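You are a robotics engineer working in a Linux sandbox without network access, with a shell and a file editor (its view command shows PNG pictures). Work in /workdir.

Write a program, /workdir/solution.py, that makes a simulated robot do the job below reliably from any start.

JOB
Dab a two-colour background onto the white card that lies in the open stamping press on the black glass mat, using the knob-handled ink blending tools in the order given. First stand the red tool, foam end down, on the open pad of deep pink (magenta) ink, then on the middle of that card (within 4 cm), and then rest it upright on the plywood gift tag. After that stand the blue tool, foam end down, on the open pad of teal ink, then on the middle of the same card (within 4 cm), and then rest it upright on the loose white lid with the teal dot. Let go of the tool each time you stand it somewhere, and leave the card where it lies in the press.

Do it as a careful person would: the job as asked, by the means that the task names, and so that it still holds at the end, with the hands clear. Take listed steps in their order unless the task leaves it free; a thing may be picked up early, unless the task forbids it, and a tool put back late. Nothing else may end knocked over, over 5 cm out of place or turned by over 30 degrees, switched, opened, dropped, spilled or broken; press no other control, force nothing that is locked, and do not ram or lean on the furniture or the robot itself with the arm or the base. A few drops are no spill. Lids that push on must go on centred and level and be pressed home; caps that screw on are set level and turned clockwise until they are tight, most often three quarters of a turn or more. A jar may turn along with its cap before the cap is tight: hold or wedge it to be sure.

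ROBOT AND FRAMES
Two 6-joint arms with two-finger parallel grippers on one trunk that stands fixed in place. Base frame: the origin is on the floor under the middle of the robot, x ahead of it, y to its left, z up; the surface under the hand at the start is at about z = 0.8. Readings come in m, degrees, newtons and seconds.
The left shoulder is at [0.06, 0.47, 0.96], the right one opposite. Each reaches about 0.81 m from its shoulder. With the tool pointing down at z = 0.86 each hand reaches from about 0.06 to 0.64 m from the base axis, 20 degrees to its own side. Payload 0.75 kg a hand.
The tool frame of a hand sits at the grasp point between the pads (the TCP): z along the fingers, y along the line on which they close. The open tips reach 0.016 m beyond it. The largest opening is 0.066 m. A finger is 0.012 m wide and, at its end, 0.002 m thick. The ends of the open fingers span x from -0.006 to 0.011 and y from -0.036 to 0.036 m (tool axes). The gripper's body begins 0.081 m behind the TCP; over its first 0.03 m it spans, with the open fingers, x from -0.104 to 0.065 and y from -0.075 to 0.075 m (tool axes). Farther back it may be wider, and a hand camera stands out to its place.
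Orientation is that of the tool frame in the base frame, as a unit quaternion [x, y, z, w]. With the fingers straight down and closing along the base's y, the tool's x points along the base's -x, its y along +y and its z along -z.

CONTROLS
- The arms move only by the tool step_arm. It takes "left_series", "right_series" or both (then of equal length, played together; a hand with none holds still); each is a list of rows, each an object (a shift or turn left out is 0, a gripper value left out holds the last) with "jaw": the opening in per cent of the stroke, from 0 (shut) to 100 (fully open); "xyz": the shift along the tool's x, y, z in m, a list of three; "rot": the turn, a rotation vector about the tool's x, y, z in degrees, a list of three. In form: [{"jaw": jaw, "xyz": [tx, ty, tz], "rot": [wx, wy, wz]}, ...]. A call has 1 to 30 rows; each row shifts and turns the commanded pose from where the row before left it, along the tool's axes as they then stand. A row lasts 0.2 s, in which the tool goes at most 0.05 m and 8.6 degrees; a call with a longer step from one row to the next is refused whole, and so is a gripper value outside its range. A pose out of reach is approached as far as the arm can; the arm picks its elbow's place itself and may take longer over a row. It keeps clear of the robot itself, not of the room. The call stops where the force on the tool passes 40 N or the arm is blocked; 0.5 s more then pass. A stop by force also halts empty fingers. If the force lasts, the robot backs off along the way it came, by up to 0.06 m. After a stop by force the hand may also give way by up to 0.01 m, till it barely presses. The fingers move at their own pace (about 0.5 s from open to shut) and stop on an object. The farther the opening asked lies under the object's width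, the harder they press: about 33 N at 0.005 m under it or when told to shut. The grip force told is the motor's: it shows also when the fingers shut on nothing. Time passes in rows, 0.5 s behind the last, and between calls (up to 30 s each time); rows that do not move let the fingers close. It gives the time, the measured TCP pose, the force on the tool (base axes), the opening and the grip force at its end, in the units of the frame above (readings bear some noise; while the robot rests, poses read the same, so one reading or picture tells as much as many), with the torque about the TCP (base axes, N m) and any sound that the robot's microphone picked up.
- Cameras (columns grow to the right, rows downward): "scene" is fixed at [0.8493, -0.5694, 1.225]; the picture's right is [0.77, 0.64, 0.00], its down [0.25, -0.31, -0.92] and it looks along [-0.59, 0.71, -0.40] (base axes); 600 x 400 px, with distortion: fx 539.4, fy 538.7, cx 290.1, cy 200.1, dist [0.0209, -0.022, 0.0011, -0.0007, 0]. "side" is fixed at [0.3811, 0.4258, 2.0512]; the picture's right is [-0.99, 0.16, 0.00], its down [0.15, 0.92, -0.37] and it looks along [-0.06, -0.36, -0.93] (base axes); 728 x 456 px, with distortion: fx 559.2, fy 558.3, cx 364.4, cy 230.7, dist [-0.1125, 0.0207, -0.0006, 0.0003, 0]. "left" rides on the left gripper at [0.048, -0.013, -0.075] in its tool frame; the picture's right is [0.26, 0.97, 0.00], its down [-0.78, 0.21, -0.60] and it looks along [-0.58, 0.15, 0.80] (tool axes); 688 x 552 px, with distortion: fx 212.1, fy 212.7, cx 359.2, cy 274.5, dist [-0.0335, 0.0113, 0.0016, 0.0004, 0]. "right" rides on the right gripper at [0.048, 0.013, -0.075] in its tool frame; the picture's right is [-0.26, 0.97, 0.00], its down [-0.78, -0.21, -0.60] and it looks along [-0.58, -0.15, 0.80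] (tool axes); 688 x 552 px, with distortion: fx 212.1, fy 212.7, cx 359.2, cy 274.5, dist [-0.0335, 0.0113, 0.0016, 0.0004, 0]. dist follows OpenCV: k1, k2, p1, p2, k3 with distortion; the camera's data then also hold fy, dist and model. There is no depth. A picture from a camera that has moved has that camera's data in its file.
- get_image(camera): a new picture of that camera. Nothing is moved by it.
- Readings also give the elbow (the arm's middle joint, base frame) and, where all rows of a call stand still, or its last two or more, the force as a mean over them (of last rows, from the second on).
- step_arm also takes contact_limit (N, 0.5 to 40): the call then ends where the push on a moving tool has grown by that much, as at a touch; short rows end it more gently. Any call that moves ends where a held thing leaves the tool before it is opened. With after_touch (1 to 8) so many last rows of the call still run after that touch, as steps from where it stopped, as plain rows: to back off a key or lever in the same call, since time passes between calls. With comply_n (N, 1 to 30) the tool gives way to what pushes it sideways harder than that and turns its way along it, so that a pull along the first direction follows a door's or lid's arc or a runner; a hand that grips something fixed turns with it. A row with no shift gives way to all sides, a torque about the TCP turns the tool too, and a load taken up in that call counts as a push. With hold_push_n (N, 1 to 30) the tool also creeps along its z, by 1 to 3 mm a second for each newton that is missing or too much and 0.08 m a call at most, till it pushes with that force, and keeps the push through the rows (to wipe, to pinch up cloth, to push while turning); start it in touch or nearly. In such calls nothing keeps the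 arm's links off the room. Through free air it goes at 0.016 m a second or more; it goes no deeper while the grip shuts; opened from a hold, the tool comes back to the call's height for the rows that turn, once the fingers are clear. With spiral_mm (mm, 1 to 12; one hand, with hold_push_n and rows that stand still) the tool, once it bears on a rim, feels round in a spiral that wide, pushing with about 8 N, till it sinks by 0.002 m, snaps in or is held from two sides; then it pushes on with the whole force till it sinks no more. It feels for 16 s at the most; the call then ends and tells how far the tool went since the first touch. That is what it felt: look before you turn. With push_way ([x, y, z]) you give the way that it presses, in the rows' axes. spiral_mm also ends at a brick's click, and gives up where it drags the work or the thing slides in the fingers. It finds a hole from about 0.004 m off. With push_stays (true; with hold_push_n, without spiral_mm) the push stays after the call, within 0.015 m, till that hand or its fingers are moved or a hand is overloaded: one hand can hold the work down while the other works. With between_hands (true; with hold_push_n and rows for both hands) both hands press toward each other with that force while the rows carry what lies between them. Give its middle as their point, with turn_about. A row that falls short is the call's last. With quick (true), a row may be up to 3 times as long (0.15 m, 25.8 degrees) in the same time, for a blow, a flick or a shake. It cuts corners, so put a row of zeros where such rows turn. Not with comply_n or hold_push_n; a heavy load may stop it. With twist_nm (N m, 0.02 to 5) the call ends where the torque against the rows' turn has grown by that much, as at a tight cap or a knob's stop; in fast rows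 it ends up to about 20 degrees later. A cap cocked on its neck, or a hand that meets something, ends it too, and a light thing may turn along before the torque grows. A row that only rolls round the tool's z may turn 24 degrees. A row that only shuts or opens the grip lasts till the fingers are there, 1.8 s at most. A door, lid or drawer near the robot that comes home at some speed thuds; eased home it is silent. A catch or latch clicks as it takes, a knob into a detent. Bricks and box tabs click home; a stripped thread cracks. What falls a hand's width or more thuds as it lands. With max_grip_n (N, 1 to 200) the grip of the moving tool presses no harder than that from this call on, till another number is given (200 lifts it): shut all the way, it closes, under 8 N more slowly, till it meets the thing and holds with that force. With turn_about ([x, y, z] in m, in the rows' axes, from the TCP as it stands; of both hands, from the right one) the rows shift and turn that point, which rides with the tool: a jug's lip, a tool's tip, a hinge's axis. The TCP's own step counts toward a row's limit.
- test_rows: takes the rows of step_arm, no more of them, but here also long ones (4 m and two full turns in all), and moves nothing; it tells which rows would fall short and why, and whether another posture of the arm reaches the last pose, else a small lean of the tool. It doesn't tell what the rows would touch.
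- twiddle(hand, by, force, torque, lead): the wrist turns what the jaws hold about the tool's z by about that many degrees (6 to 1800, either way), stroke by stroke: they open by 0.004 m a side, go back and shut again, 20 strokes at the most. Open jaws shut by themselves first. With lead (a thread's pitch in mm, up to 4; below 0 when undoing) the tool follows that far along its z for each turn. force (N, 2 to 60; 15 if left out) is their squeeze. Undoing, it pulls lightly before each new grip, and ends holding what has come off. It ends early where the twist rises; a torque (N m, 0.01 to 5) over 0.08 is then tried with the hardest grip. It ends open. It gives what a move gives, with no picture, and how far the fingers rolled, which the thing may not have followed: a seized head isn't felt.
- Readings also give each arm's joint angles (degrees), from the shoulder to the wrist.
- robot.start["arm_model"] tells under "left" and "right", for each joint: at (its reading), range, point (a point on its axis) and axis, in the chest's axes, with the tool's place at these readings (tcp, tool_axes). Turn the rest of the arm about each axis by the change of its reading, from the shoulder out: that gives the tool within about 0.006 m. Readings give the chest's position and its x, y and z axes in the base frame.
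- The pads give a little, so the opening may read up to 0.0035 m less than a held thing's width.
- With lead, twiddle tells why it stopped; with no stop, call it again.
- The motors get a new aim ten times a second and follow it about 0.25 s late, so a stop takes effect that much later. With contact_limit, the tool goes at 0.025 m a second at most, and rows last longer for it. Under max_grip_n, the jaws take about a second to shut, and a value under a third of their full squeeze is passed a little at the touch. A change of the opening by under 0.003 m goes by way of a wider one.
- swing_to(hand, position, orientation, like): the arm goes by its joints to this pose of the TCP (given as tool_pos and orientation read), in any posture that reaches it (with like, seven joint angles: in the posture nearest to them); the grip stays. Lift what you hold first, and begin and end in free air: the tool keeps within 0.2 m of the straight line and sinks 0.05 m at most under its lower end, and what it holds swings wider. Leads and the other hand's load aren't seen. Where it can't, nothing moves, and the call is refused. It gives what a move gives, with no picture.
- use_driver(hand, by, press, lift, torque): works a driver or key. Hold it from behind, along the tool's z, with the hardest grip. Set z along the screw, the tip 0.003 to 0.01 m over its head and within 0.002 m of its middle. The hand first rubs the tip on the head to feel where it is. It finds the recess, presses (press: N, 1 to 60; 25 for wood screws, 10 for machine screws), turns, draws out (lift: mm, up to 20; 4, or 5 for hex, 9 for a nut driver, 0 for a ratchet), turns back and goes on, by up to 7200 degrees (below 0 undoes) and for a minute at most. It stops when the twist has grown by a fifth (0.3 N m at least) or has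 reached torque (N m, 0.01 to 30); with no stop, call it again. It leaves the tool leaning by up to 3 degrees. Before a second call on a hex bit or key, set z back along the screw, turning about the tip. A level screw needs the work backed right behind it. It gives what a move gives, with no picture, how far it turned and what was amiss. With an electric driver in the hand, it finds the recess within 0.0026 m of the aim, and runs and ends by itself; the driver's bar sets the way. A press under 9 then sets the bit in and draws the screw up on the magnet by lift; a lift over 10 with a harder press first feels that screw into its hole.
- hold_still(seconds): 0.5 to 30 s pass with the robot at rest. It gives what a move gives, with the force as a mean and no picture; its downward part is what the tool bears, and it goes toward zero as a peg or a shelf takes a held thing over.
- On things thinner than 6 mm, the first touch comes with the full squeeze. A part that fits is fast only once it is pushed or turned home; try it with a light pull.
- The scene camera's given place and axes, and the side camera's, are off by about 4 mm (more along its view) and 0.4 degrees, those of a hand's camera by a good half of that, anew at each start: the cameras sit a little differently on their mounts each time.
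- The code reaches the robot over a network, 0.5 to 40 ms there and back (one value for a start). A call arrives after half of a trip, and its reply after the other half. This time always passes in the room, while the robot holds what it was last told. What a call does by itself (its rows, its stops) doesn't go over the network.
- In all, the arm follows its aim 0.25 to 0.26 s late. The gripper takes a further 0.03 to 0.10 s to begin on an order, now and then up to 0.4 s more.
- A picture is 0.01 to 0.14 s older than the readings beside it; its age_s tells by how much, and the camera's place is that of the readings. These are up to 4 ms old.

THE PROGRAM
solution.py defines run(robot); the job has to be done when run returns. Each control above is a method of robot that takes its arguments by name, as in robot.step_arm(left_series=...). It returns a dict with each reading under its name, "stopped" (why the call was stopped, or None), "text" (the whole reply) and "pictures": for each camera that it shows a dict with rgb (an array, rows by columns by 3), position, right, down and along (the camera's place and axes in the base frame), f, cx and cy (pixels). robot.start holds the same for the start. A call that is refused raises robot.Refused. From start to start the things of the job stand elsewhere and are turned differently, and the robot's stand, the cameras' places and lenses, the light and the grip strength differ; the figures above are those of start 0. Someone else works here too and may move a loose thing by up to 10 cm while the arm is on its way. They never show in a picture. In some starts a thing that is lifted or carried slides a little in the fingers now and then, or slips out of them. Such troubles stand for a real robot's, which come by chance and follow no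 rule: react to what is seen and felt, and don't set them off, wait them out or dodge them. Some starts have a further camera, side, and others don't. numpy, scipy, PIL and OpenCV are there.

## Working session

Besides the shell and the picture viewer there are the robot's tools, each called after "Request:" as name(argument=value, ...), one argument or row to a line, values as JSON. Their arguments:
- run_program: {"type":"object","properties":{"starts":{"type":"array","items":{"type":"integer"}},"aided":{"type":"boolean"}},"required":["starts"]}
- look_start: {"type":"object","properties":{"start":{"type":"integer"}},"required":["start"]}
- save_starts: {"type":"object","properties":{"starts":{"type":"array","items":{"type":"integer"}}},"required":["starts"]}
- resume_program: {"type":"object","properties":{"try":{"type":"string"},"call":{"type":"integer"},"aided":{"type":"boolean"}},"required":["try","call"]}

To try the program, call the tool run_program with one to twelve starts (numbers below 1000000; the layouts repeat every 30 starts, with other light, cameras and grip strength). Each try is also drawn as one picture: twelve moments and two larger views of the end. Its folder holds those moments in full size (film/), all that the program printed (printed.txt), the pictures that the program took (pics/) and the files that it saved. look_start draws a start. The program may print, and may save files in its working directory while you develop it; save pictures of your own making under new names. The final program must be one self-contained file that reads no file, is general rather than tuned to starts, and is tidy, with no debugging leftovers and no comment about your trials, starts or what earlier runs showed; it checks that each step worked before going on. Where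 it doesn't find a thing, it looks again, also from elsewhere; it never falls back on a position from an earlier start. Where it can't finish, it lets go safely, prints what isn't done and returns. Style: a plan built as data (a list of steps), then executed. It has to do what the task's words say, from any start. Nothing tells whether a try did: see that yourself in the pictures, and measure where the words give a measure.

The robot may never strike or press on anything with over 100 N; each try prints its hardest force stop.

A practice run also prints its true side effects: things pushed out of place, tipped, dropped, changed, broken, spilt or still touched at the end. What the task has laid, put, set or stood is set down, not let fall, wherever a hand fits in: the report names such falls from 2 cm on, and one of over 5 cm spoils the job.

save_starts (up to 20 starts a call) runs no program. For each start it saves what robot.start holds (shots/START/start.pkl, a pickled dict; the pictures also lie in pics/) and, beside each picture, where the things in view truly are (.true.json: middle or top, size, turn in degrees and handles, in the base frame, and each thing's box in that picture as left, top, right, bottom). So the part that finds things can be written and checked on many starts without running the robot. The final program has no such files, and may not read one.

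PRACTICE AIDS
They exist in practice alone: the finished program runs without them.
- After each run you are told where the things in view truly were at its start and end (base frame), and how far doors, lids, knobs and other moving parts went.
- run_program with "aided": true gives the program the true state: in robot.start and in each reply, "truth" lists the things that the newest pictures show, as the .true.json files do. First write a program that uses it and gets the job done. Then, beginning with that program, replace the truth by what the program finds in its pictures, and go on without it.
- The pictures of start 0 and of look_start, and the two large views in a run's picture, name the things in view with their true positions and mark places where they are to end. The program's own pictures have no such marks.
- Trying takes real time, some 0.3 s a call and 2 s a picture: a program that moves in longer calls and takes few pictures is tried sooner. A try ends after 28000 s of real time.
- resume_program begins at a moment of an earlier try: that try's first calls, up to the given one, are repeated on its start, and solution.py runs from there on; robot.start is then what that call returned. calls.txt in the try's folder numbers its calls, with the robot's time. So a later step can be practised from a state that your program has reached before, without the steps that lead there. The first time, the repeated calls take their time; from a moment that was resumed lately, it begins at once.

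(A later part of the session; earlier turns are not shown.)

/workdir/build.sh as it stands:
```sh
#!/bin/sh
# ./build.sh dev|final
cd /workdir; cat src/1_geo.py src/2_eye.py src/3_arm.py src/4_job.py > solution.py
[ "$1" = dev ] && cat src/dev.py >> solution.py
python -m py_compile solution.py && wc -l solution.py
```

```bash
cd /workdir && cat src/2_eye.py
```

```text
# The things. A colour is a range each of hue (degrees), saturation and log brightness, with the table's wood as the standard.

Kind = namedtuple("Kind", "mesh colour pale least_fit")

TOOL = lathe([(0, .008), (.016, .008), (.016, .013), (.0075, .0175), (.0065, .034), (.0123, .061), (.0084, .071), (0, .071)])
FELT = slab(rectangle(.087, .060, .003), .012, .018)
LID = slab(rectangle(.105, .075, .007), .0012, .0123)
TAG = slab([(.042, .024), (-.0315, .024), (-.042, .0135), (-.042, -.0135), (-.0315, -.024), (.042, -.024)], .0029, .003)
SHEET = slab(rectangle(.217, .165, .0002), .0094, .0095)
WHITE = [(-999, 999), (-1, .17), (-.25, 9)]
KINDS = {
    "pink pad": Kind(FELT, [(10, 45), (.5, 9), (-9, 9)], False, .65),
    "teal pad": Kind(FELT, [(167, 210), (.35, 9), (-9, -.2)], False, .65),
    "lid": Kind(LID, WHITE, True, .65),
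    "card": Kind(SHEET, WHITE, True, .65),
    "red tool": Kind(TOOL, [(-27, 7), (.33, 1), (-2.2, 9)], False, .65),
    "blue tool": Kind(TOOL, [(120, 167), (.17, .7), (-9, 9)], False, .65),
    "tag": Kind(TAG, [(-85, -35), (.14, .42), (-.5, 9)], True, .85),
}
TOOLS = ("red tool", "blue tool")
DOT = [(165, 210), (.4, 9), (-.8, 9)]
GREY_FROM_WOOD = np.float32([-.19, .28, 0])
CARD_ON_SHEET = (.031, .022)
BENCH_MIDDLE, BENCH_RADIUS = np.array([.47, .03, TABLE]), .45

# One finger as two convex parts, in the tool frame with y counted outward from its pad.
FINGER = np.array([[(9, 0, 16), (9, 2, 16), (1, 0, 16), (-21, 8, -59), (15, 28, -30), (21, 8, -60)],
                   [(15, 28, -30), (28, 27, -46), (28, 8, -46), (27, 32, -60), (21, 8, -68), (-21, 8, -59)]]) / 1000


# Seeing

def sample(image, pixels):
    grid = np.clip(pixels, -9999, 9999).astype(np.float32)
    flat = cv2.remap(image, grid.reshape(len(grid), -1, 2), None, cv2.INTER_LINEAR)
    return flat.reshape(grid.shape[:-1] + image.shape[2:])


def contrast(kind, inner, outer):
    """How much a pair of (likeness, brightness) samples looks like the two sides of this kind's edge."""
    stands_out = 1 - outer[..., 0]
    if kind.pale:
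        stands_out = np.maximum(stands_out, np.clip((inner[..., 1] - outer[..., 1]) / .15, 0, 1))
    return inner[..., 0] * stands_out


Match = namedtuple("Match", "fits shown")


class View:
    """A picture from the hand camera, with the camera's place in the room as far as it is known."""

    def __init__(self, picture, wood):
        rgb = cv2.GaussianBlur(np.asarray(picture["rgb"], np.float32), (0, 0), .8) + 6
        self.size = np.array(rgb.shape[1::-1])
        self.focal = np.array([picture["f"], picture.get("fy", picture["f"])])
        self.centre = np.array([picture["cx"], picture["cy"]])
        self.dist = np.array(picture.get("dist", np.zeros(5)), float)
        axes = np.array([picture["right"], picture["down"], picture["along"]]).T
        self.pose = Pose(Rotation.from_matrix(axes).as_matrix(), picture["position"])
        log = np.log(rgb)
        tone = np.dstack([log[..., 0] - log[..., 1], log[..., 2] - log[..., 1], log.mean(2)])
        woody = (abs(tone[..., 0] - .22) < .22) & (abs(tone[..., 1] + .37) < .22) & (tone[..., 2] > 4.2)
        if wood is None:
            wood = np.median(tone[woody] if woody.any() else tone.reshape(-1, 3), 0)
        self.wood = np.r_[wood[:2], np.median(tone[woody][:, 2]) if woody.mean() > .02 else wood[2]].astype(np.float32)
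        red, blue, light = cv2.split(tone - self.wood - GREY_FROM_WOOD)
        self.tone = (np.degrees(np.arctan2(blue, red)) + 120) % 360 - 120, np.hypot(red, blue), light
        self.rgb = rgb / np.exp(self.wood[2])
        self.free = np.ones(rgb.shape[:2], np.float32)
        self.layers = {name: np.dstack([self.likeness(kind.colour), light]) for name, kind in KINDS.items()}

    def likeness(self, colour):
        result = np.ones_like(self.free)
        for channel, (low, high), softness in zip(self.tone, colour, (9, .13, .4)):
            result *= np.clip(np.minimum(channel - low, high - channel) / softness + .5, 0, 1)
        return result

    def project(self, points):
        local = self.pose.inv()(points)
        x, y = (local[..., k] / np.maximum(local[..., 2], 1e-4) for k in (0, 1))
        k1, k2, p1, p2, k3 = self.dist
        r2 = np.minimum(x * x + y * y, 6)
        radial = 1 + r2 * (k1 + r2 * (k2 + r2 * k3))
        skew = 2 * np.clip(x * y, -3, 3)
        return np.stack([x * radial + p1 * skew + p2 * (r2 + 2 * np.minimum(x * x, 6)),
                         y * radial + p2 * skew + p1 * (r2 + 2 * np.minimum(y * y, 6))], -1) * self.focal + self.centre

    def on_plane(self, pixels, z):
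        matrix = np.vstack([np.c_[np.diag(self.focal), self.centre], UP])
        flat = cv2.undistortPoints(np.asarray(pixels, float).reshape(-1, 1, 2), matrix, self.dist).reshape(-1, 2)
        rays = np.c_[flat, np.ones(len(flat))] @ self.pose.R.T
        return self.pose.p + rays * ((z - self.pose.p[2]) / np.minimum(rays[:, 2], -1e-3))[:, None]

    def cover(self, mesh):
        mask = np.zeros(self.free.shape, np.uint8)
        pixels = np.clip(self.project(mesh) * 8, -3e4, 3e4).astype(np.int32)
        for low, high in zip(pixels, pixels[1:]):
            cv2.fillConvexPoly(mask, cv2.convexHull(np.vstack([low, high])), 1, shift=3)
        return mask

    def hide(self, mesh, margin):
        self.free[cv2.dilate(self.cover(mesh), np.ones((2 * margin + 1,) * 2)) > 0] = 0

    def shows(self, points):
        pixels = self.project(points)
        return ((pixels > 4) & (pixels < self.size - 5)).all(-1) & (sample(self.free, pixels) > .5)

    def outline(self, mesh):
        """Points on the silhouette of a mesh, and the silhouette's outward normals in the picture."""
        ahead = np.roll(mesh, -1, 1)
        front = (np.cross(ahead[1:] - mesh[:-1], mesh[1:] - ahead[:-1]) * (self.pose.p - mesh[:-1])).sum(-1) > 0
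        across, around = front != np.roll(front, 1, 1), front[1:] != front[:-1]
        a, b = np.vstack([mesh[:-1][across], mesh[1:-1][around]]), np.vstack([mesh[1:][across], ahead[1:-1][around]])
        along = (self.project(b) - self.project(a)) * np.where(np.r_[front[across], front[:-1][around]], 1, -1)[:, None]
        normals = along[:, ::-1] * [1, -1] / (np.linalg.norm(along, axis=1)[:, None] + 1e-9)
        outer = sample(self.cover(mesh), self.project((a + b) / 2) + 2 * normals) == 0
        return (a + b)[outer] / 2, normals[outer]

    def edges(self, name, pose, reach):
        """Seeks a thing's edge across its expected outline.

        Gives the outline's points where an edge was found, their normals, the edge's offsets in pixels, and a Match.
        """
        points, normals = self.outline(pose(KINDS[name].mesh))
        shown = self.shows(points) if len(points) else np.zeros(1, bool)
        if shown.sum() < 8:
            return points[:0], normals[:0], np.zeros(0), Match(0, 0)
        points, normals = points[shown], normals[shown]
        offsets = np.arange(-reach - 3, reach + 3.1, .5)
        grid = self.project(points)[:, None] + offsets[:, None] * normals[:, None]
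        layer, rgb, offsets = sample(self.layers[name], grid), sample(self.rgb, grid), offsets[6:-6]
        edge = contrast(KINDS[name], (layer[:, :-12] + layer[:, 2:-10]) / 2, (layer[:, 10:-2] + layer[:, 12:]) / 2)
        slope = np.linalg.norm(rgb[:, 7:-5] - rgb[:, 5:-7], axis=2)
        free = sample(self.free, grid[:, 6:-6]) * ((grid[:, 6:-6] > 3) & (grid[:, 6:-6] < self.size - 4)).all(-1)
        merit = edge * free * np.sqrt(slope) * (1 - .4 * (offsets / reach) ** 2)
        best, each = merit.argmax(1), np.arange(len(points))
        weight = (abs(np.arange(len(offsets)) - best[:, None]) <= 3) * slope.astype(float) ** 4 + 1e-30
        offset, strength = weight @ offsets / weight.sum(1), (edge * free)[each, best] * (slope[each, best] > .012)
        match = Match(np.mean((abs(offset) < 1.6) * np.minimum(strength / (.9 if name == "tag" else .5), 1)), shown.mean())
        return points[strength > .25], normals[strength > .25], offset[strength > .25], match

    def flat_guesses(self, name):
        """Places where a flat thing's rectangle matches the picture as seen from above."""
        kind, cell = KINDS[name], .003
        half = round(BENCH_RADIUS / cell)
        x, y = np.meshgrid(*[np.arange(-half, half + 1) * cell] * 2)
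        ground = BENCH_MIDDLE + np.dstack([x, y, np.full_like(x, kind.mesh[..., 2].mean())])
        plan = np.dstack([sample(self.layers[name], self.project(ground)), self.shows(ground)]).astype(np.float32)
        length, width, height = np.ptp(kind.mesh, axis=(0, 1)) / cell
        slack, scores, yaws = round(2 + height / 4 + length / 100), [], np.arange(0, 180, 7.5)
        for yaw in yaws:
            matrix = cv2.getRotationMatrix2D((half, half), yaw, 1)
            turned, score = cv2.warpAffine(plan, matrix, x.shape), 0
            for axis, out, span in ((1, length / 2, width), (0, width / 2, length)):
                for sign in (1, -1):
                    inner, outer = (np.roll(turned, sign * round(out + gap), axis) for gap in (-slack, slack))
                    edge = (contrast(kind, inner, outer) - .35) * inner[..., 2] * outer[..., 2]
                    box = (1, int(span) | 1) if axis else (int(span) | 1, 1)
                    score = score + cv2.blur(edge, box) * span / (2 * (length + width))
            scores.append(cv2.warpAffine(score.astype(np.float32), matrix, x.shape, flags=cv2.WARP_INVERSE_MAP))
        best, which = np.max(scores, 0), np.argmax(scores, 0)
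        for _ in range(3):
            peak = np.unravel_index(best.argmax(), best.shape)
            if best[peak] < .15:
                break
            for flip in (0, 180) if name == "tag" else (0,):
                yield level([*ground[peak][:2], TABLE], (yaws[which[peak]] + flip) * DEG)
            best[np.hypot(x - x[peak], y - y[peak]) < width * cell * .6] = 0

    def tool_guesses(self, name, height_at):
        """A standing and two lying poses for each patch of a tool's colour and of about its size."""
        patches = cv2.morphologyEx(((self.layers[name][..., 0] * self.free) > .5).astype(np.uint8), cv2.MORPH_OPEN, np.ones((3, 3)))
        count, labels, stats, middles = cv2.connectedComponentsWithStats(patches)
        for label in 1 + np.argsort(-stats[1:, cv2.CC_STAT_AREA])[:6]:
            base = height_at(self.on_plane(middles[label], TABLE + .04)[0])
            standing = level(self.on_plane(middles[label], base + .038)[0] - .038 * UP)
            expected = (self.cover(standing(TOOL)) * self.free).sum()
            if np.linalg.norm(standing.p - BENCH_MIDDLE) > BENCH_RADIUS or not .35 < stats[label, -1] / (expected + 1) < 2:
                continue
            yield standing
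            spread = self.on_plane(np.argwhere(labels == label)[:, ::-1], base + .014)
            axis = np.linalg.svd(spread - spread.mean(0), full_matrices=False)[2][0]
            for way in (axis, -axis):
                yield Pose(turn(np.cross(UP, way) * 93.5 * DEG), spread.mean(0) - .038 * way + .002 * UP)


Belief = namedtuple("Belief", "poses spread")
SLOT = {name: slice(6 * k, 6 * k + 6) for k, name in enumerate(["hand", *KINDS])}


def renewed(belief, name, pose, doubt):
    """The belief with one pose replaced; doubt is the deviation of its turn and shift about the base axes."""
    spread = belief.spread.copy()
    spread[SLOT[name], :] = spread[:, SLOT[name]] = 0
    spread[SLOT[name], SLOT[name]] = np.diag(np.square(doubt))
    return Belief({**belief.poses, name: pose}, spread)


def fit(view, mount, prior, poses, names, reaches=(24, 16, 10, 6, 4, 3)):
    """Moves the hand and the named things until their outlines lie on the picture's edges."""
    poses, trust = dict(poses), np.linalg.inv(prior.spread)
    for reach in reaches:
        view.pose = poses["hand"] @ mount
        rows, offsets, weights, matches = [np.zeros((0, len(trust)))], [np.zeros(0)], [np.zeros(0)], {}
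        for name in names:
            points, normals, offset, matches[name] = view.edges(name, poses[name], reach)
            if len(points):
                push = np.stack([((view.project(points + 1e-5 * axis) - view.project(points)) * normals).sum(1) / 1e-5
                                 for axis in np.eye(3)], 1)
                row = np.zeros((len(points), len(trust)))
                for mover, sign in ((name, 1), ("hand", -1)):
                    row[:, SLOT[mover]] = sign * np.c_[np.cross(points - poses[mover].p, push), push]
                rows.append(row)
                offsets.append(offset)
                weights.append(np.full(len(points), min(1, 25 / len(points)) / max(.7, reach / 8) ** 2))
        rows, offsets, weights = np.vstack(rows), np.concatenate(offsets), np.concatenate(weights)
        gone, step = np.zeros(len(trust)), np.zeros(len(trust))
        for name in poses:
            gone[SLOT[name]] = poses[name].twist_from(prior.poses[name])
        for scale in np.geomspace(reach / 2, max(.6, reach / 8), 5):
            weight = weights / (1 + ((rows @ step - offsets) / scale) ** 2)
            information = trust + rows.T @ (rows * weight[:, None])
            step = np.linalg.solve(information, rows.T @ (weight * offsets) - trust @ gone)
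        poses = {name: pose.nudged(step[SLOT[name]]) for name, pose in poses.items()}
    view.pose = poses["hand"] @ mount
    return Belief(poses, np.linalg.inv(information)), matches


class World:
    """Where the things and the hand truly are, kept up from picture to picture by a Kalman filter."""

    def __init__(self, read):
        self.read, self.wood, self.view, self.mount = read, None, None, None
        self.held, self.in_hand = None, None
        self.belief = renewed(Belief({}, np.eye(6 * len(SLOT))), "hand", read, [3.5 * DEG] * 3 + [.007] * 3)

    def __getitem__(self, name):
        return self.belief.poses[name]

    def __contains__(self, name):
        return name in self.belief.poses

    @property
    def error(self):
        return self["hand"].twist_from(self.read)

    def spot(self, name):
        """The middle of a thing's top face. The card lies in the corner of its sheet that is nearest to the left arm."""
        spot = self[name].p + KINDS[name].mesh[..., 2].max() * UP
        if name != "card":
            return spot
        corners = [self[name].R @ [sx * CARD_ON_SHEET[0], sy * CARD_ON_SHEET[1], 0] for sx in (1, -1) for sy in (1, -1)]
        return spot + max(corners, key=lambda corner: corner[1] - corner[0])

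    def height_at(self, point):
        return max([TABLE] + [self.spot(name)[2] for name, kind in KINDS.items() if name in self and name not in TOOLS
                              and (abs(self[name].inv()(point)) < kind.mesh.max((0, 1)))[:2].all()])

    def stands(self, tool):
        return self[tool].R[2, 2] > np.cos(12 * DEG)

    def follow(self, read):
        """Carries the hand's error over to a new reading, with more doubt the farther the hand has gone."""
        moved = read.twist_from(self.read)
        way = np.linalg.norm(moved[3:]) + .3 * np.linalg.norm(moved[:3])
        keep = np.ones(len(self.belief.spread))
        keep[3:6] = np.exp(-way / .5)
        noise = np.tile([1e-12, 1e-12, 1e-5, 2.5e-7, 2.5e-7, 1e-12], len(SLOT))
        noise[:6] = [(.3 * DEG) ** 2 + (1.5 * DEG) ** 2 * way / .2] * 3 + [1e-6 + .007 ** 2 * (1 - keep[3] ** 2)] * 3
        self.belief = Belief({**self.belief.poses, "hand": read.nudged(self.error * keep[:6])},
                             self.belief.spread * np.outer(keep, keep) + np.diag(noise))
        self.read = read

    def observe(self, picture, read, width, wanted):
        """Takes in a picture, seeking the wanted things wherever they may be. Gives the names of the things seen."""
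        self.follow(read)
        view = self.view = View(picture, self.wood)
        self.wood, self.mount = view.wood, read.inv() @ view.pose
        view.pose = self.mount
        for part in FINGER:
            for side in (1, -1):
                view.hide(np.array([(part + [0, width / 2, 0]) * [1, side, 1]] * 2), 4)
        held_seen = self.held and self.check_grip()

        prior, known = self.belief, [name for name in KINDS if name in self and name != self.held]
        belief, self.matches = fit(view, self.mount, prior, prior.poses, known)
        seen = [name for name in known if self.matches[name].fits > KINDS[name].least_fit - .15 and self.matches[name].shown > .25]
        belief, _ = fit(view, self.mount, prior, belief.poses if seen else prior.poses, seen, (4, 3))
        for name in KINDS:
            if name in wanted and name not in seen and name != self.held:
                found = self.seek(name, prior, belief, seen)
                if found:
                    prior, belief = found
                    seen.append(name)
        self.belief = belief
        view.pose = self["hand"] @ self.mount
        return seen + [self.held] if held_seen else seen

    def seek(self, name, prior, belief, seen):
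        view, best, found = self.view, 0, None
        view.pose = belief.poses["hand"] @ self.mount
        for guess in list(view.tool_guesses(name, self.height_at) if name in TOOLS else view.flat_guesses(name)):
            doubt = [.005, .005, .3, .03, .03, .002] if name in TOOLS else [1e-3, 1e-3, .3, .03, .03, 3e-4]
            trial = renewed(prior, name, guess, doubt)
            result, matches = fit(view, self.mount, trial, {**belief.poses, name: guess}, seen + [name])
            if name == "lid":
                inside = view.cover(result.poses[name](LID)) * view.free
                if (view.likeness(DOT) * inside).sum() < .015 * inside.sum():
                    continue
            merit = matches[name].fits + .15 * guess.R[2, 2]
            if matches[name].fits > KINDS[name].least_fit and matches[name].shown > .65 and merit > best:
                best, found, self.matches[name] = merit, (trial, result), matches[name]
        return found

    def check_grip(self):
        """Measures how the held tool sits in the fingers, and hides it from the other fits."""
        view, best = self.view, .5
        still = renewed(self.belief, "hand", level([0, 0, 0]), [1e-5] * 6)
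        knob, before = self.in_hand(.06 * UP), self.in_hand
        for swing in (0, 20, -20, 40, -40):
            guess = Pose(turn([0, swing * DEG, 0]), knob) @ Pose(before.R, before.p - knob)
            prior = renewed(still, self.held, guess, [.1, .2, .1, .01, .005, .01])
            result, matches = fit(view, self.mount, prior, prior.poses, [self.held])
            if matches[self.held].fits > best:
                best, self.in_hand = matches[self.held].fits, result.poses[self.held]
            if best > .75:
                break
        self.grip_match = best
        view.hide(self.in_hand(TOOL), 3)
        view.hide(self.in_hand(lathe([(.016, 0), (.016, .008)])), 3)
        return best > .5

    def take(self, tool, read):
        self.follow(read)
        self.held, self.in_hand = tool, self["hand"].inv() @ self[tool]

    def leave(self, read):
        self.follow(read)
        foot = (self["hand"] @ self.in_hand).p
        self.belief = renewed(self.belief, self.held, level([*foot[:2], self.height_at(foot)]), [.005, .005, .1, .01, .01, .001])
        self.held = None
```

```bash
cd /workdir && cat src/3_arm.py && cat src/4_job.py && cat src/dev.py
```

```text
# Moving

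class Setback(Exception):
    """A step has not worked and must be begun anew."""


class Arm:
    """An arm whose hand stays in the upright plane through its shoulder.

    A stance is (x, y, z, pitch, spin): the tool point, the fingers' outward lean from straight down and the
    turn about the fingers. Joints are (waist, lift, elbow, wrist, spin). Friction makes each joint stop short of
    its aim, so the shortfall is learnt for both ways of turning and added to the aims.
    """
    JOINT_STEP = np.array([6, 4, 5, 6, 14]) * DEG
    STILL = 0.08 * DEG

    def __init__(self, robot, name):
        self.robot, self.name = robot, name
        model = robot.start["arm_model"][name]
        points = np.vstack([model["point"], model["tcp"]])
        self.shoulder = points[1] + robot.start["chest position"]
        self.links = np.linalg.norm(points[[3, 5, 7]] - points[[1, 3, 5]], axis=1)
        self.lag = np.array([[-.1, 0, -.9, -.4, -.1], [.1, 0, .1, .2, .1]]) * DEG
        self.aim, self.command, self.lost = None, None, True
        self.note(robot.start)

    def note(self, reply):
        self.read = Pose(Rotation.from_quat(reply[self.name + "_orientation"]).as_matrix(), reply[self.name + "_tool_pos"])
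        self.width = reply[self.name + "_width"]
        local = turn(-self.bearing(self.read.p) * UP) @ self.read.R
        self.stance = np.r_[self.read.p, np.arctan2(local[0, 2], -local[2, 2]), np.arctan2(local[1, 0], local[1, 1])]

    def bearing(self, point):
        return np.arctan2(point[1] - self.shoulder[1], point[0] - self.shoulder[0])

    def pose(self, stance):
        return Pose(turn(self.bearing(stance) * UP) @ turn([0, np.pi - stance[3], 0]) @ turn(stance[4] * UP), stance[:3])

    def joints(self, stance):
        upper, fore, hand = self.links
        x, y, z = stance[:3] - self.shoulder
        out, up = np.hypot(x, y) - hand * np.sin(stance[3]), z + hand * np.cos(stance[3])
        elbow = np.arccos(np.clip((out ** 2 + up ** 2 - upper ** 2 - fore ** 2) / (2 * upper * fore), -1, 1))
        lift = np.arctan2(up, out) + np.arctan2(fore * np.sin(elbow), upper + fore * np.cos(elbow))
        return np.array([np.arctan2(y, x), lift, elbow, lift - elbow - stance[3] + np.pi / 2, stance[4]])

    def stance_of(self, joints):
        slopes = np.cumsum(joints[1:4] * [1, -1, -1])
        out, up = self.links @ np.cos(slopes), self.links @ np.sin(slopes)
        return np.r_[self.shoulder + [out * np.cos(joints[0]), out * np.sin(joints[0]), up], slopes[2] + np.pi / 2, joints[4]]

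    def send(self, rows, **options):
        for first in range(0, len(rows), 30):
            reply = self.robot.step_arm(**{self.name + "_series": rows[first:first + 30]}, **options)
            self.note(reply)
            if reply["stopped"]:
                self.lost = True
                raise Setback(reply["stopped"])

    def swing(self, stance):
        """Goes to a stance by an absolute order, which also makes the commanded pose known."""
        self.aim, self.command, self.lost = self.joints(stance), self.pose(stance), False
        self.note(self.robot.swing_to(hand=self.name, position=self.command.p.tolist(),
                                      orientation=Rotation.from_matrix(self.command.R).as_quat().tolist()))

    def route(self, stances, pace):
        """Joint angles, one set a row, along straight lines through the stances."""
        corners = [self.stance, *stances]
        line = np.vstack([np.linspace(a, b, 30, endpoint=False) for a, b in zip(corners, corners[1:])] + [corners[-1]])
        joints = np.array([self.joints(stance) for stance in line])
        effort = np.maximum(np.linalg.norm(np.diff(line[:, :3], axis=0), axis=1) / pace,
                            (abs(np.diff(joints, axis=0)) / self.JOINT_STEP).max(1))
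        clock = np.r_[0, np.cumsum(effort + 1e-9)]
        steps = np.r_[0.25, 0.6, np.ones(int(clock[-1])), 0.6, 0.25]
        ticks = np.cumsum(steps) / steps.sum() * clock[-1]
        return np.array([np.interp(ticks, clock, angles) for angles in joints.T]).T

    def shortfall(self, joints, way):
        """How far the joints stop short when they turn this way. The shoulder's share grows with the reach."""
        reach = np.linalg.norm((self.stance_of(joints)[:3] - self.shoulder)[:2])
        return self.lag[(way > 0) * 1, range(5)] + [0, (4.3 * reach if way[1] > 0 else 2.6 * reach - 1.35) * DEG, 0, 0, 0]

    def go(self, *stances, pace=.025, learn=True):
        if self.lost:
            self.swing(self.stance + [0, 0, .01, 0, 0])
        rows, at, way = [], self.joints(self.stance), np.zeros(5, int)
        for wanted in self.route(stances, pace):
            moves = (abs(wanted - at) > self.STILL) | (np.sign(wanted - at) == way)
            way, at = np.where(moves, np.sign(wanted - at), way), np.where(moves, wanted, at)
            aim = np.where(moves, wanted + self.shortfall(wanted, way), self.aim)
            leap = self.pose(self.stance_of(aim)).twist_from(self.command)
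            parts = int(max(np.linalg.norm(leap[3:]) / .045, np.linalg.norm(leap[:3]) / (8 * DEG))) + 1
            for part in np.linspace(self.aim, aim, parts + 1)[1:]:
                pose = self.pose(self.stance_of(part))
                step = self.command.inv() @ pose
                rows.append({"xyz": step.p.tolist(), "rot": (turn_vector(step.R) / DEG).tolist()})
                self.aim, self.command = part, pose
        self.send(rows)
        if learn:
            self.lag[(way > 0) * 1, range(5)] += .8 * abs(way) * np.clip(at - self.joints(self.stance), -DEG, DEG)

    def jaws(self, *openings):
        self.send([{"jaw": opening} for opening in openings])


# The job

KNOB_HEIGHT = .059
BETWEEN_PADS = np.array([.0025, 0, -.002])
CRUISE = TABLE + .11
PITCHES = np.arange(30, 66, 2.5) * DEG
TOLERANCE = {"pink pad": .016, "teal pad": .016, "card": .025, "tag": .014, "lid": .02}

# Points on the underside of the open fingers, the gripper's body and the wrist, in the tool frame.
HAND = np.vstack([beads([(.01, side * .036, .016), (.028, side * .062, -.046)], .02) for side in (1, -1)]
                 + [beads([(x, -y, z), (x, y, z)], .025) for x, y, z in
                    ((.066, .075, -.07), (.066, .075, -.1), (.06, .06, -.13), (.05, .04, -.16), (.04, .04, -.2))])

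# Lookouts over the bench: distance from the shoulder, bearing, height and pitch.
LOOKOUTS = [(.42, -45, 1.04, 5), (.50, -45, 1.04, 30), (.55, -62, 1.02, 35), (.55, -25, 1.02, 40), (.33, -45, 1.05, 0),
            (.50, -66, 1.02, 12), (.48, -15, 1.02, 12), (.64, -60, .99, 45), (.62, -35, .99, 50), (.33, -15, 1.04, 0)]


def grip(pitch, back=0.0):
    """The tool's pose in the hand for fingers that lean outward by pitch and are drawn back from the knob."""
    R = turn([0, pitch - np.pi, 0])
    return Pose(R, BETWEEN_PADS + back * UP - KNOB_HEIGHT * R[:, 2])


class Job:
    def __init__(self, robot):
        self.robot, self.arm = robot, Arm(robot, "left")
        self.world = World(self.arm.read)

    # Where the hand must go

    def true_pose(self, stance):
        return self.arm.pose(stance).nudged(self.world.error)

    def stance_for(self, in_hand, foot):
        """The stance that stands a tool, as it sits in the hand, upright with its foot at this point."""
        stance, (ax, ay, az), error = np.r_[foot, 0, 0], in_hand.R[:, 2], self.world.error
        lean = np.hypot(ax, ay)
        for _ in range(3):
            ux, uy, uz = turn(-self.arm.bearing(stance) * UP) @ turn(-error[:3]) @ UP
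            roll = np.arcsin(np.clip(uy / lean, -1, 1))
            stance[3] = np.arctan2(lean * np.cos(roll), -az) - np.arctan2(ux, uz)
            stance[4] = np.arctan2(ay, -ax) - roll
            stance[:3] += foot - self.true_pose(stance)(in_hand.p)
        return stance

    def within_reach(self, stance, elbow=18 * DEG):
        stance = stance.copy()
        while self.arm.joints(stance)[2] < elbow:
            stance[:2] += (self.arm.shoulder[:2] - stance[:2]) * .001
        return stance

    def pitch_for(self, *feet):
        """The steepest hand that reaches all these points with a well bent elbow."""
        for pitch in PITCHES:
            if all(self.arm.joints(self.stance_for(grip(pitch), foot + .03 * UP))[2] > 36 * DEG for foot in feet):
                break
        return pitch

    def clearance(self, stance):
        world = self.world
        points = np.vstack([HAND, world.in_hand(TOOL[:, ::4].reshape(-1, 3) - .008 * UP)]) if world.held else HAND
        gaps = [1.0]
        for tool in TOOLS:
            if tool in world and tool != world.held:
                x, y, z = (world[tool].inv() @ self.true_pose(stance))(points).T
                gaps.append(np.maximum(np.hypot(x, y) - .016, np.maximum(z - .071, -z)).min())
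        return min(gaps)

    def travel(self, goal):
        """Goes up, across and down, no higher than it takes to clear the bench and the tools."""
        ends = self.arm.stance, goal
        needed = min(.03, *map(self.clearance, ends)) - .003
        for height in CRUISE - self.world.error[5] + np.arange(0, .13, .015):
            tops = [self.within_reach(np.r_[end[:2], max(end[2], height), end[3:]]) for end in ends]
            if all(self.clearance(stance) > needed for stance in np.linspace(*tops, 25)):
                break
        self.arm.go(*tops, goal)

    # Looking

    def look(self, *wanted):
        picture = self.robot.get_image(camera="left")["pictures"]["left"]
        return self.world.observe(picture, self.arm.read, self.arm.width, wanted + TOOLS)

    def lookout(self, distance, bearing, height, pitch):
        return np.r_[self.arm.shoulder[:2] + distance * np.array([np.cos(bearing * DEG), np.sin(bearing * DEG)]), height, pitch * DEG, 0]

    def survey(self, *names):
        missing = set(names)
        for lookout in LOOKOUTS:
            self.travel(self.lookout(*lookout))
            missing -= set(self.look(*missing))
            if not missing:
                return
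        raise Setback("cannot find the " + " or the ".join(sorted(missing)))

    def viewpoints(self, place):
        """Stances near a place from which it shows past the fingers and the held tool, best first."""
        world, view, spot, ranked = self.world, self.world.view, self.world.spot(place), []
        heading = turn(self.arm.bearing(spot) * UP)
        rim = world[place](KINDS[place].mesh[2])
        for back in (.02, .04, .06, .09, .13):
            for side in (0, .04, -.04, .07, -.07):
                for height in (.052, .08):
                    foot = np.r_[(spot + heading @ [-back, side, 0])[:2], TABLE + height]
                    stance = self.within_reach(self.stance_for(world.in_hand, foot), 25 * DEG)
                    view.pose = self.true_pose(stance) @ world.mount
                    cost = 2.5 * np.hypot(back, side) + 3 * height + 20 * max(0, .025 - self.clearance(stance))
                    ranked.append((cost - min(view.shows(rim).mean(), .9), stance))
        return [stance for _, stance in sorted(ranked, key=lambda entry: entry[0])]

    # Steps

    def prepare(self):
        right = Arm(self.robot, "right")
        right.swing(np.r_[right.shoulder + [.2, -.03, .14], 0, 0])
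        self.arm.swing(self.lookout(*LOOKOUTS[0]))
        self.survey(*KINDS)

    def pick_up(self, tool, pitch):
        world, stages, stage = self.world, [(.07, .015), (.025, .006), (0, .0028)], 0
        for _ in range(12):
            back, allowed = stages[stage]
            goal = self.within_reach(self.stance_for(grip(pitch, back), world[tool].p), 12 * DEG)
            if stage:
                self.arm.go(goal, pace=.012)
            else:
                self.travel(goal)
            if tool not in self.look():
                self.survey(tool)
            if not world.stands(tool):
                raise Setback(f"the {tool} lies on its side")
            miss = (world["hand"].inv() @ world[tool])(KNOB_HEIGHT * UP) - BETWEEN_PADS - back * UP
            miss = np.linalg.norm(miss * [.8, 1, .5])
            if miss > .015:
                stage = 0
            elif miss < allowed:
                stage += 1
            if stage == len(stages):
                break
        else:
            raise Setback(f"cannot line up with the {tool}")
        self.arm.jaws(50, 42, 35, 0)
        if not .016 < self.arm.width < .028:
            raise Setback(f"the fingers missed the {tool}")
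        world.take(tool, self.arm.read)
        self.arm.go(self.within_reach(self.arm.stance + [0, 0, .025, 0, 0], 12 * DEG), pace=.012)
        self.look()

    def sight(self, place):
        """Carries the held tool to where the place is seen from close by."""
        for attempt in range(6):
            expected = self.world.spot(place)
            self.travel(self.viewpoints(place)[attempt])
            if place not in self.look(place):
                if attempt % 2:
                    self.survey(place)
            elif np.linalg.norm(self.world.spot(place) - expected) < .03:
                return
        raise Setback(f"cannot get a close view of the {place}")

    def over(self, spot, gap):
        return self.within_reach(self.stance_for(self.world.in_hand, spot + gap * UP), 12 * DEG)

    def set_down(self, place):
        world = self.world
        self.sight(place)
        self.travel(self.over(world.spot(place), .014))
        self.look(place)
        self.arm.go(self.over(world.spot(place), .005), pace=.005)
        for depth in np.arange(.004, .021, .004):
            goal = self.over(world.spot(place), -depth)
            self.arm.go(goal, pace=.004, learn=False)
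            if self.arm.stance[2] - goal[2] > .003:
                break
        self.look(place)
        self.let_go()

    def let_go(self):
        self.arm.jaws(42, 60, 100)
        if self.world.held:
            self.world.leave(self.arm.read)
        self.arm.go(self.arm.stance + np.r_[-.07 * self.arm.read.R[:, 2] + .008 * UP, 0, 0], pace=.015)

    def rests_on(self, tool, place):
        if tool not in self.look(place):
            self.survey(tool)
        offset = self.world[tool].p - self.world.spot(place)
        return self.world.stands(tool) and np.linalg.norm(offset[:2]) < TOLERANCE[place]

    def stand(self, tool, place):
        self.pick_up(tool, self.pitch_for(self.world[tool].p, self.world.spot(place)))
        self.set_down(place)
        if not self.rests_on(tool, place):
            raise Setback(f"the {tool} does not stand on the {place}")


def run(robot):
    job = Job(robot)
    job.prepare()
    for tool, place in PLAN:
        job.stand(tool, place)
    job.travel(job.lookout(*LOOKOUTS[0]))


# ---- development logging ----
import pickle as _pk, traceback as _tb
_run=run
def run(robot):
    LOG=open('trace.txt','w'); np.set_printoptions(suppress=True,precision=1,linewidth=250); S=dict(t=0,n=0,truth=None); EV=[]
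    def say(*a): print(f"[{S['n']:3d} {S['t']:5.1f}]",*a,file=LOG,flush=True)
    class P:
        start=robot.start; Refused=robot.Refused
        def __getattr__(s,k):
            def f(**a):
                r=getattr(robot,k)(**a); S['n']+=1; S['t']=r.get('t',S['t'])
                if k=='get_image': S['truth']=r.get('truth')
                else: S['r']=r
                if r.get('stopped'): say('STOPPED',r['stopped'])
                odd=[l for l in r.get('text','').split('\n') if any(w in l.lower() for w in('sound','thud','short','heard'))]
                if odd: say('TEXT',odd)
                return r
            return f
    def wrap(C,name,after):
        o=getattr(C,name)
        def f(s,*a,**k):
            r=o(s,*a,**k); after(s,r,*a,**k); return r
        setattr(C,name,f)
    def announce(name):
        o=getattr(Job,name)
        def f(s,*a,**k):
            say('==',name,*[x if isinstance(x,str) else np.round(x,3).tolist() if isinstance(x,(float,np.ndarray)) else '.' for x in a])
            try: return o(s,*a,**k)
            except Setback as e: say('!! Setback in',name,e); raise
        setattr(Job,name,f)
    for n in ('pick_up','set_down','survey','let_go','stand','set_upright','recover','put_back'):
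        if hasattr(Job,n): announce(n)
    def obs(W,seen,pic,read,width,wanted):
        e=W.error; EV.append(('observe',S['n'],{k:v for k,v in pic.items() if k!='rgb'},read.R,read.p,width,tuple(wanted),S['truth']))
        m=' '.join(f"{n[:4]}{'*' if n in seen else ':'}{m.fits:.2f}/{m.shown:.1f}" for n,m in W.matches.items() if m.shown>0); x=''
        if W.held:
            T=W['hand']@W.in_hand; x=f"HELD {W.grip_match:.2f} knob {W.in_hand(.059*UP)*1000} axis {np.degrees(np.arctan2(-W.in_hand.R[0,2],-W.in_hand.R[2,2])):.0f} tilt {np.degrees(T.R[:2,2])} footz {T.p[2]:.4f}"
            if S['truth']:
                tt=sorted([t for t in S['truth'] if 'blending' in t['name']],key=lambda t:np.linalg.norm(t['centre']-T.p))
                if tt: x+=f" TRUE z {tt[0]['centre'][2]-.0355:.4f} tilt {tt[0].get('tilt')}"
        say('look',e[:3]/DEG,e[3:]*1000,m,x)
        v=W.view; im=np.array(pic['rgb']).copy()
        im[(v.free>0)&(cv2.erode(v.free,np.ones((3,3)))==0)]=(255,255,0)
        for n in KINDS:
            if n in W:
                for a in v.project(v.outline((W['hand']@W.in_hand if n==W.held else W[n])(KINDS[n].mesh))[0]).round().astype(int):
                    if (a>=0).all() and (a<v.size-1).all(): im[a[1]:a[1]+2,a[0]:a[0]+2]=(0,255,0) if n in seen else (255,0,0)
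        cv2.imwrite(f"ov_{S['n']:03d}.jpg",im[:340,:,::-1])
    wrap(World,'observe',obs)
    wrap(World,'take',lambda W,r,tool,read:EV.append(('take',tool,read.R,read.p)))
    wrap(World,'leave',lambda W,r,read,*a:EV.append(('leave',read.R,read.p,*a)))
    wrap(Arm,'go',lambda A,r,*g,**k:say('go',np.round(g[-1][:3],3).tolist(),g[-1][3:]/DEG,'err',(A.stance-g[-1])[:3]*1000,(A.stance-g[-1])[3:]/DEG,'e %.0f'%(A.joints(A.stance)[2]/DEG),'Fz',S['r']['left_contact_force'][2],'w',A.width))
    wrap(Arm,'jaws',lambda A,r,*g:say('jaws',g,A.width,S['r']['left_grasp_force']))
    try: _run(P())
    except Exception: say(_tb.format_exc()); print('CRASH',_tb.format_exc()[-300:])
    _pk.dump(EV,open('events.pkl','wb'))
```

```bash
cd /workdir && ./build.sh dev && cat devlib.py replay.py && ls runs
```

```text
796 solution.py
import json,glob,pickle,time,warnings
exec(open('/workdir/src/1_geo.py').read()+open('/workdir/src/2_eye.py').read()+open('/workdir/src/3_arm.py').read())
from sheet import sheet
np.set_printoptions(suppress=True,linewidth=220,precision=1)
def load(f):
    d=json.load(open(f[:-4]+'.json')); d['rgb']=cv2.imread(f)[...,::-1].copy(); return d
def truth(n):
    T={}
    for f in glob.glob(f'/workdir/shots/{n if n<40 else n%30}/pics/*.true.json'):
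        for t in json.load(open(f))['things']: T[(t['name'],tuple(t['centre']))]=t
    T=list(T.values()); N={'pink ink pad':'pink pad','teal ink pad':'teal pad','teal ink pad lid':'lid','plywood gift tag':'tag','scrap paper sheet':'card'}
    out={N[t['name']]:np.array(t['centre']) for t in T if t['name'] in N}
    if 'card' not in out and 'card panel' in [t['name'] for t in T]: out['card']=np.array([t for t in T if t['name']=='card panel'][0]['centre'])+[.031,-.022,0]
    b,r=sorted([np.array(t['centre']) for t in T if 'blending' in t['name']],key=lambda p:p[0]); out['blue tool'],out['red tool']=b,r
    return out
def start(n): return pickle.load(open(f'/workdir/shots/{n}/start.pkl','rb'))
def read_of(st,h='left'): return Pose(Rotation.from_quat(st[h+'_orientation']).as_matrix(),st[h+'_tool_pos'])
def cam_of(p): return Pose(Rotation.from_matrix(np.array([p['right'],p['down'],p['along']]).T).as_matrix(),p['position'])
def draw(W,pic,seen,label=''):
    v=W.view; im=np.array(pic['rgb']).copy(); v.pose=W['hand']@W.mount
    im[(v.free>0)&(cv2.erode(v.free,np.ones((3,3)))==0)]=(255,255,0)
    for n in KINDS:
        if n in W:
            P=W['hand']@W.in_hand if n==W.held else W[n]
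            for a in v.project(v.outline(P(KINDS[n].mesh))[0]).round().astype(int):
                if (a>=0).all() and (a<v.size-1).all(): im[a[1]:a[1]+2,a[0]:a[0]+2]=(0,255,0) if n in seen else (255,0,0)
    cv2.putText(im,label,(5,330),0,.6,(255,255,255),2)
    return im[:340]
def brief(W,seen): return ' '.join(f"{n[:4]}{'*' if n in seen else ':'}{m.fits:.2f}/{m.shown:.1f}" for n,m in W.matches.items() if m.shown>0)
from devlib import *
import sys
def replay(d,show=None,quiet=False,stop=999):
    EV=pickle.load(open(d+'/events.pkl','rb')); fs=iter(sorted(glob.glob(d+'/pics/*left.png'))[1:]); W=None; ims=[]; rec=[]
    for e in EV:
        if e[0]=='take': W.take(e[1],Pose(e[2],e[3])); continue
        if e[0]=='leave': W.leave(Pose(e[1],e[2]),*e[3:]); continue
        if e[0]!='observe': getattr(W,e[0])(*e[1:]); continue
        _,n,pic,R,p,width,wanted,tr=e; pic=dict(pic,rgb=cv2.imread(next(fs))[...,::-1].copy()); W=W or World(Pose(R,p))
        if n>stop: break
        seen=W.observe(pic,Pose(R,p),width,wanted); er=W.error; x=''; r=dict(n=n,seen=seen,m=dict(W.matches))
        if W.held:
            T=W['hand']@W.in_hand; tilt=np.degrees(np.arccos(T.R[2,2])); x=f"HELD {W.grip_match:.2f} knob {W.in_hand(.059*UP)*1000} tilt {tilt:.1f} z {T.p[2]:.4f}"; r['grip']=W.grip_match
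            tt=sorted([t for t in tr or [] if 'blending' in t['name']],key=lambda t:np.linalg.norm(t['centre']-T.p))
            if tt: x+=f" | dz {(T(.0355*UP)[2]-tt[0]['centre'][2])*1000:.1f} truetilt {tt[0].get('tilt')}"; r.update(dz=(T(.0355*UP)[2]-tt[0]['centre'][2])*1000,dt=tilt-tt[0].get('tilt',0))
        rec.append(r)
        if not quiet: print(n,er[:3]/DEG,er[3:]*1000,brief(W,seen),x)
        if show and n in show: ims.append(draw(W,pic,seen,str(n)))
    if ims: sheet(ims,'v/a.png',min(3,len(ims)),1 if len(ims)<3 else .8)
    return rec,W
if __name__=='__main__': replay(sys.argv[1],[int(a) for a in sys.argv[2:]])
003_start0
004_start0
005_start0
006_start0
007_start0
007_start4
007_start7
008_start4
008_start7
009_start4
009_start7
010_start0
011_start0
```

Request:
run_program(
  starts=[0,1,2],
  aided=true,
)

```text
start 0: the program ran to its end; ended at 173 s after 129 calls; force stops 0; side effects: none; picture: runs/012_start0/film.png
truly, at the start (base frame, m): ink blending tool middle [0.433, 0.147, 0.835], turned 112.0 degrees; pink ink pad middle [0.392, 0.031, 0.809], turned -28.0 degrees; card panel middle [0.667, 0.134, 0.81], its own corners [[0.596, 0.187, 0.81], [0.598, 0.078, 0.81], [0.739, 0.081, 0.81], [0.737, 0.19, 0.81]], 100% lying open; plywood gift tag middle [0.422, -0.164, 0.801], turned 147.0 degrees; ink blending tool middle [0.284, 0.142, 0.835], turned 135.0 degrees; teal ink pad middle [0.277, 0.029, 0.809], turned -172.0 degrees; teal ink pad lid middle [0.3, -0.13, 0.806], turned -90.0 degrees; grey ink pad lid middle [0.529, -0.122, 0.82], turned 2.0 degrees; grey ink pad middle [0.529, -0.122, 0.814], turned 2.0 degrees; lilac ink pad middle [0.659, 0.296, 0.814], turned -105.0 degrees; masking tape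 strip middle [0.642, 0.026, 0.813], turned -90.0 degrees; background stamp middle [0.67, -0.113, 0.817], turned -89.0 degrees; stamping press lid middle [0.699, -0.096, 0.812], turned to 181.0 degrees (shut 0.0, open 181.0); foam pad middle [0.699, -0.105, 0.807], its own corners [[0.586, -0.027, 0.807], [0.594, -0.193, 0.806], [0.812, -0.182, 0.807], [0.804, -0.017, 0.807]], 100% lying open; stamping press middle [0.698, 0.11, 0.812], turned -90.0 degrees; scrap paper sheet middle [0.698, 0.112, 0.809], its own corners [[0.589, 0.194, 0.809], [0.59, 0.029, 0.809], [0.807, 0.03, 0.809], [0.806, 0.196, 0.809]], 100% lying open
truly, at the end (base frame, m): ink blending tool middle [0.421, -0.164, 0.838], turned 93.0 degrees; pink ink pad middle [0.392, 0.031, 0.809], turned -28.0 degrees; card panel middle [0.668, 0.134, 0.81], its own corners [[0.596, 0.187, 0.81], [0.599, 0.078, 0.81], [0.74, 0.081, 0.81], [0.737, 0.19, 0.81]], 100% lying open; plywood gift tag middle [0.422, -0.164, 0.801], turned 147.0 degrees; ink blending tool middle [0.299, -0.13, 0.848], turned 140.0 degrees; teal ink pad middle [0.276, 0.029, 0.809], turned -173.0 degrees; teal ink pad lid middle [0.3, -0.13, 0.806], turned -90.0 degrees; masking tape strip middle [0.642, 0.026, 0.813], turned -90.0 degrees; cleaning cloth middle [0.405, -0.724, 0.803], its own corners [[0.296, -0.627, 0.803], [0.305, -0.822, 0.803], [0.502, -0.814, 0.806], [0.493, -0.62, 0.803]], 100% lying open; grey ink pad lid middle [0.529, -0.122, 0.82], turned 2.0 degrees; lilac ink pad middle [0.659, 0.296, 0.814], turned -105.0 degrees; grey ink pad middle [0.529, -0.122, 0.814], turned 2.0 degrees; stamping press middle [0.698, 0.11, 0.812], turned -90.0 degrees; scrap paper sheet middle [0.699, 0.113, 0.809], its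 own corners [[0.59, 0.195, 0.809], [0.591, 0.029, 0.809], [0.808, 0.03, 0.809], [0.807, 0.196, 0.809]], 100% lying open; glass craft mat middle [0.708, 0.057, 0.802], turned -90.0 degrees
truly, parts that move: stamping press lid turns from 0 (shut) to 181 (open) degrees: 181 at the start, 181 to 181 on the way, 181 at the end

start 1: the program ran to its end; ended at 172 s after 127 calls; force stops 0; side effects: none; picture: runs/012_start1/film.png
truly, at the start (base frame, m): ink blending tool middle [0.45, 0.249, 0.835], turned 31.0 degrees; pink ink pad middle [0.456, 0.141, 0.809], turned -168.0 degrees; card panel middle [0.717, 0.234, 0.81], its own corners [[0.646, 0.287, 0.81], [0.648, 0.178, 0.81], [0.789, 0.181, 0.81], [0.787, 0.29, 0.81]], 100% lying open; plywood gift tag middle [0.465, -0.006, 0.801], turned 26.0 degrees; ink blending tool middle [0.357, 0.275, 0.835], turned 61.0 degrees; teal ink pad middle [0.333, 0.119, 0.809], turned -82.0 degrees; teal ink pad lid middle [0.35, -0.03, 0.806], turned -90.0 degrees; grey ink pad lid middle [0.579, -0.022, 0.82], turned 2.0 degrees; grey ink pad middle [0.579, -0.022, 0.814], turned 2.0 degrees; masking tape strip middle [0.692, 0.126, 0.813], turned -90.0 degrees; background stamp middle [0.72, -0.013, 0.817], turned -89.0 degrees; stamping press lid middle [0.749, 0.004, 0.812], turned to 181.0 degrees (shut 0.0, open 181.0); foam pad middle [0.749, -0.005, 0.807], its own corners [[0.636, 0.073, 0.807], [0.644, -0.093, 0.806], [0.862, -0.082, 0.807], [0.854, 0.083, 0.807]], 100% lying open
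truly, at the end (base frame, m): ink blending tool middle [0.466, -0.006, 0.838], turned 4.0 degrees; pink ink pad middle [0.45, 0.144, 0.809], turned -168.0 degrees; card panel middle [0.718, 0.234, 0.81], its own corners [[0.646, 0.287, 0.81], [0.649, 0.178, 0.81], [0.79, 0.181, 0.81], [0.787, 0.29, 0.81]], 100% lying open; plywood gift tag middle [0.465, -0.006, 0.801], turned 26.0 degrees; ink blending tool middle [0.35, -0.03, 0.848], turned 27.0 degrees; teal ink pad middle [0.333, 0.119, 0.809], turned -82.0 degrees; teal ink pad lid middle [0.35, -0.03, 0.806], turned -90.0 degrees; grey ink pad lid middle [0.579, -0.022, 0.82], turned 2.0 degrees; grey ink pad middle [0.579, -0.022, 0.814], turned 2.0 degrees; cleaning cloth middle [0.455, -0.624, 0.803], its own corners [[0.346, -0.527, 0.803], [0.355, -0.722, 0.803], [0.552, -0.714, 0.806], [0.543, -0.52, 0.803]], 100% lying open; masking tape strip middle [0.692, 0.126, 0.813], turned -90.0 degrees
truly, parts that move: stamping press lid turns from 0 (shut) to 181 (open) degrees: 181 at the start, 181 to 181 on the way, 181 at the end

start 2: the program ran to its end; ended at 177 s after 126 calls; force stops 0; side effects: none; picture: runs/012_start2/film.png
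truly, at the start (base frame, m): ink blending tool middle [0.457, 0.155, 0.835], turned -67.0 degrees; pink ink pad middle [0.417, 0.046, 0.809], turned 28.0 degrees; card panel middle [0.667, 0.184, 0.81], its own corners [[0.596, 0.236, 0.81], [0.598, 0.127, 0.81], [0.739, 0.131, 0.81], [0.737, 0.24, 0.81]], 100% lying open; plywood gift tag middle [0.401, -0.217, 0.801], turned 119.0 degrees; ink blending tool middle [0.303, 0.242, 0.835], turned -11.0 degrees; teal ink pad middle [0.284, 0.084, 0.809], turned -93.0 degrees; teal ink pad lid middle [0.3, -0.08, 0.806], turned -90.0 degrees; grey ink pad lid middle [0.529, -0.072, 0.82], turned 2.0 degrees; grey ink pad middle [0.529, -0.072, 0.814], turned 2.0 degrees; background stamp middle [0.67, -0.064, 0.817], turned -89.0 degrees; lilac ink pad middle [0.659, 0.346, 0.814], turned -105.0 degrees; masking tape strip middle [0.642, 0.076, 0.813], turned -90.0 degrees; stamping press lid middle [0.699, -0.046, 0.812], turned to 181.0 degrees (shut 0.0, open 181.0); foam pad middle [0.699, -0.055, 0.807], its own corners [[0.586, 0.023, 0.807], [0.594, -0.143, 0.806], [0.812, -0.133, 0.807], [0.804, 0.033, 0.807]], 100% lying open; spare card panel middle [0.62, -0.35, 0.8], its own corners [[0.553, -0.293, 0.8], [0.547, -0.4, 0.8], [0.687, -0.408, 0.8], [0.693, -0.3, 0.8]], 100% lying open; stamping press middle [0.698, 0.16, 0.812], turned -90.0 degrees
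truly, at the end (base frame, m): ink blending tool middle [0.402, -0.216, 0.838], turned -52.0 degrees; pink ink pad middle [0.417, 0.046, 0.809], turned 28.0 degrees; card panel middle [0.667, 0.184, 0.81], its own corners [[0.596, 0.236, 0.81], [0.598, 0.127, 0.81], [0.739, 0.131, 0.81], [0.737, 0.24, 0.81]], 100% lying open; plywood gift tag middle [0.401, -0.217, 0.801], turned 119.0 degrees; ink blending tool middle [0.3, -0.083, 0.848], turned -44.0 degrees; teal ink pad middle [0.284, 0.084, 0.809], turned -93.0 degrees; teal ink pad lid middle [0.3, -0.08, 0.806], turned -90.0 degrees; grey ink pad lid middle [0.529, -0.072, 0.82], turned 2.0 degrees; cleaning cloth middle [0.405, -0.674, 0.803], its own corners [[0.296, -0.577, 0.803], [0.305, -0.772, 0.803], [0.501, -0.764, 0.806], [0.493, -0.57, 0.803]], 100% lying open; grey ink pad middle [0.529, -0.072, 0.814], turned 2.0 degrees; masking tape strip middle [0.642, 0.076, 0.813], turned -90.0 degrees; scrap paper sheet middle [0.698, 0.162, 0.809], its own corners [[0.589, 0.244, 0.809], [0.59, 0.078, 0.809], [0.807, 0.08, 0.809], [0.806, 0.245, 0.809]], 100% lying open; stamping press middle [0.698, 0.16, 0.812], turned -90.0 degrees; lilac ink pad middle [0.659, 0.346, 0.814], turned -105.0 degrees; glass craft mat middle [0.708, 0.106, 0.802], turned -90.0 degrees
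truly, parts that move: stamping press lid turns from 0 (shut) to 181 (open) degrees: 181 at the start, 181 to 181 on the way, 181 at the end
```

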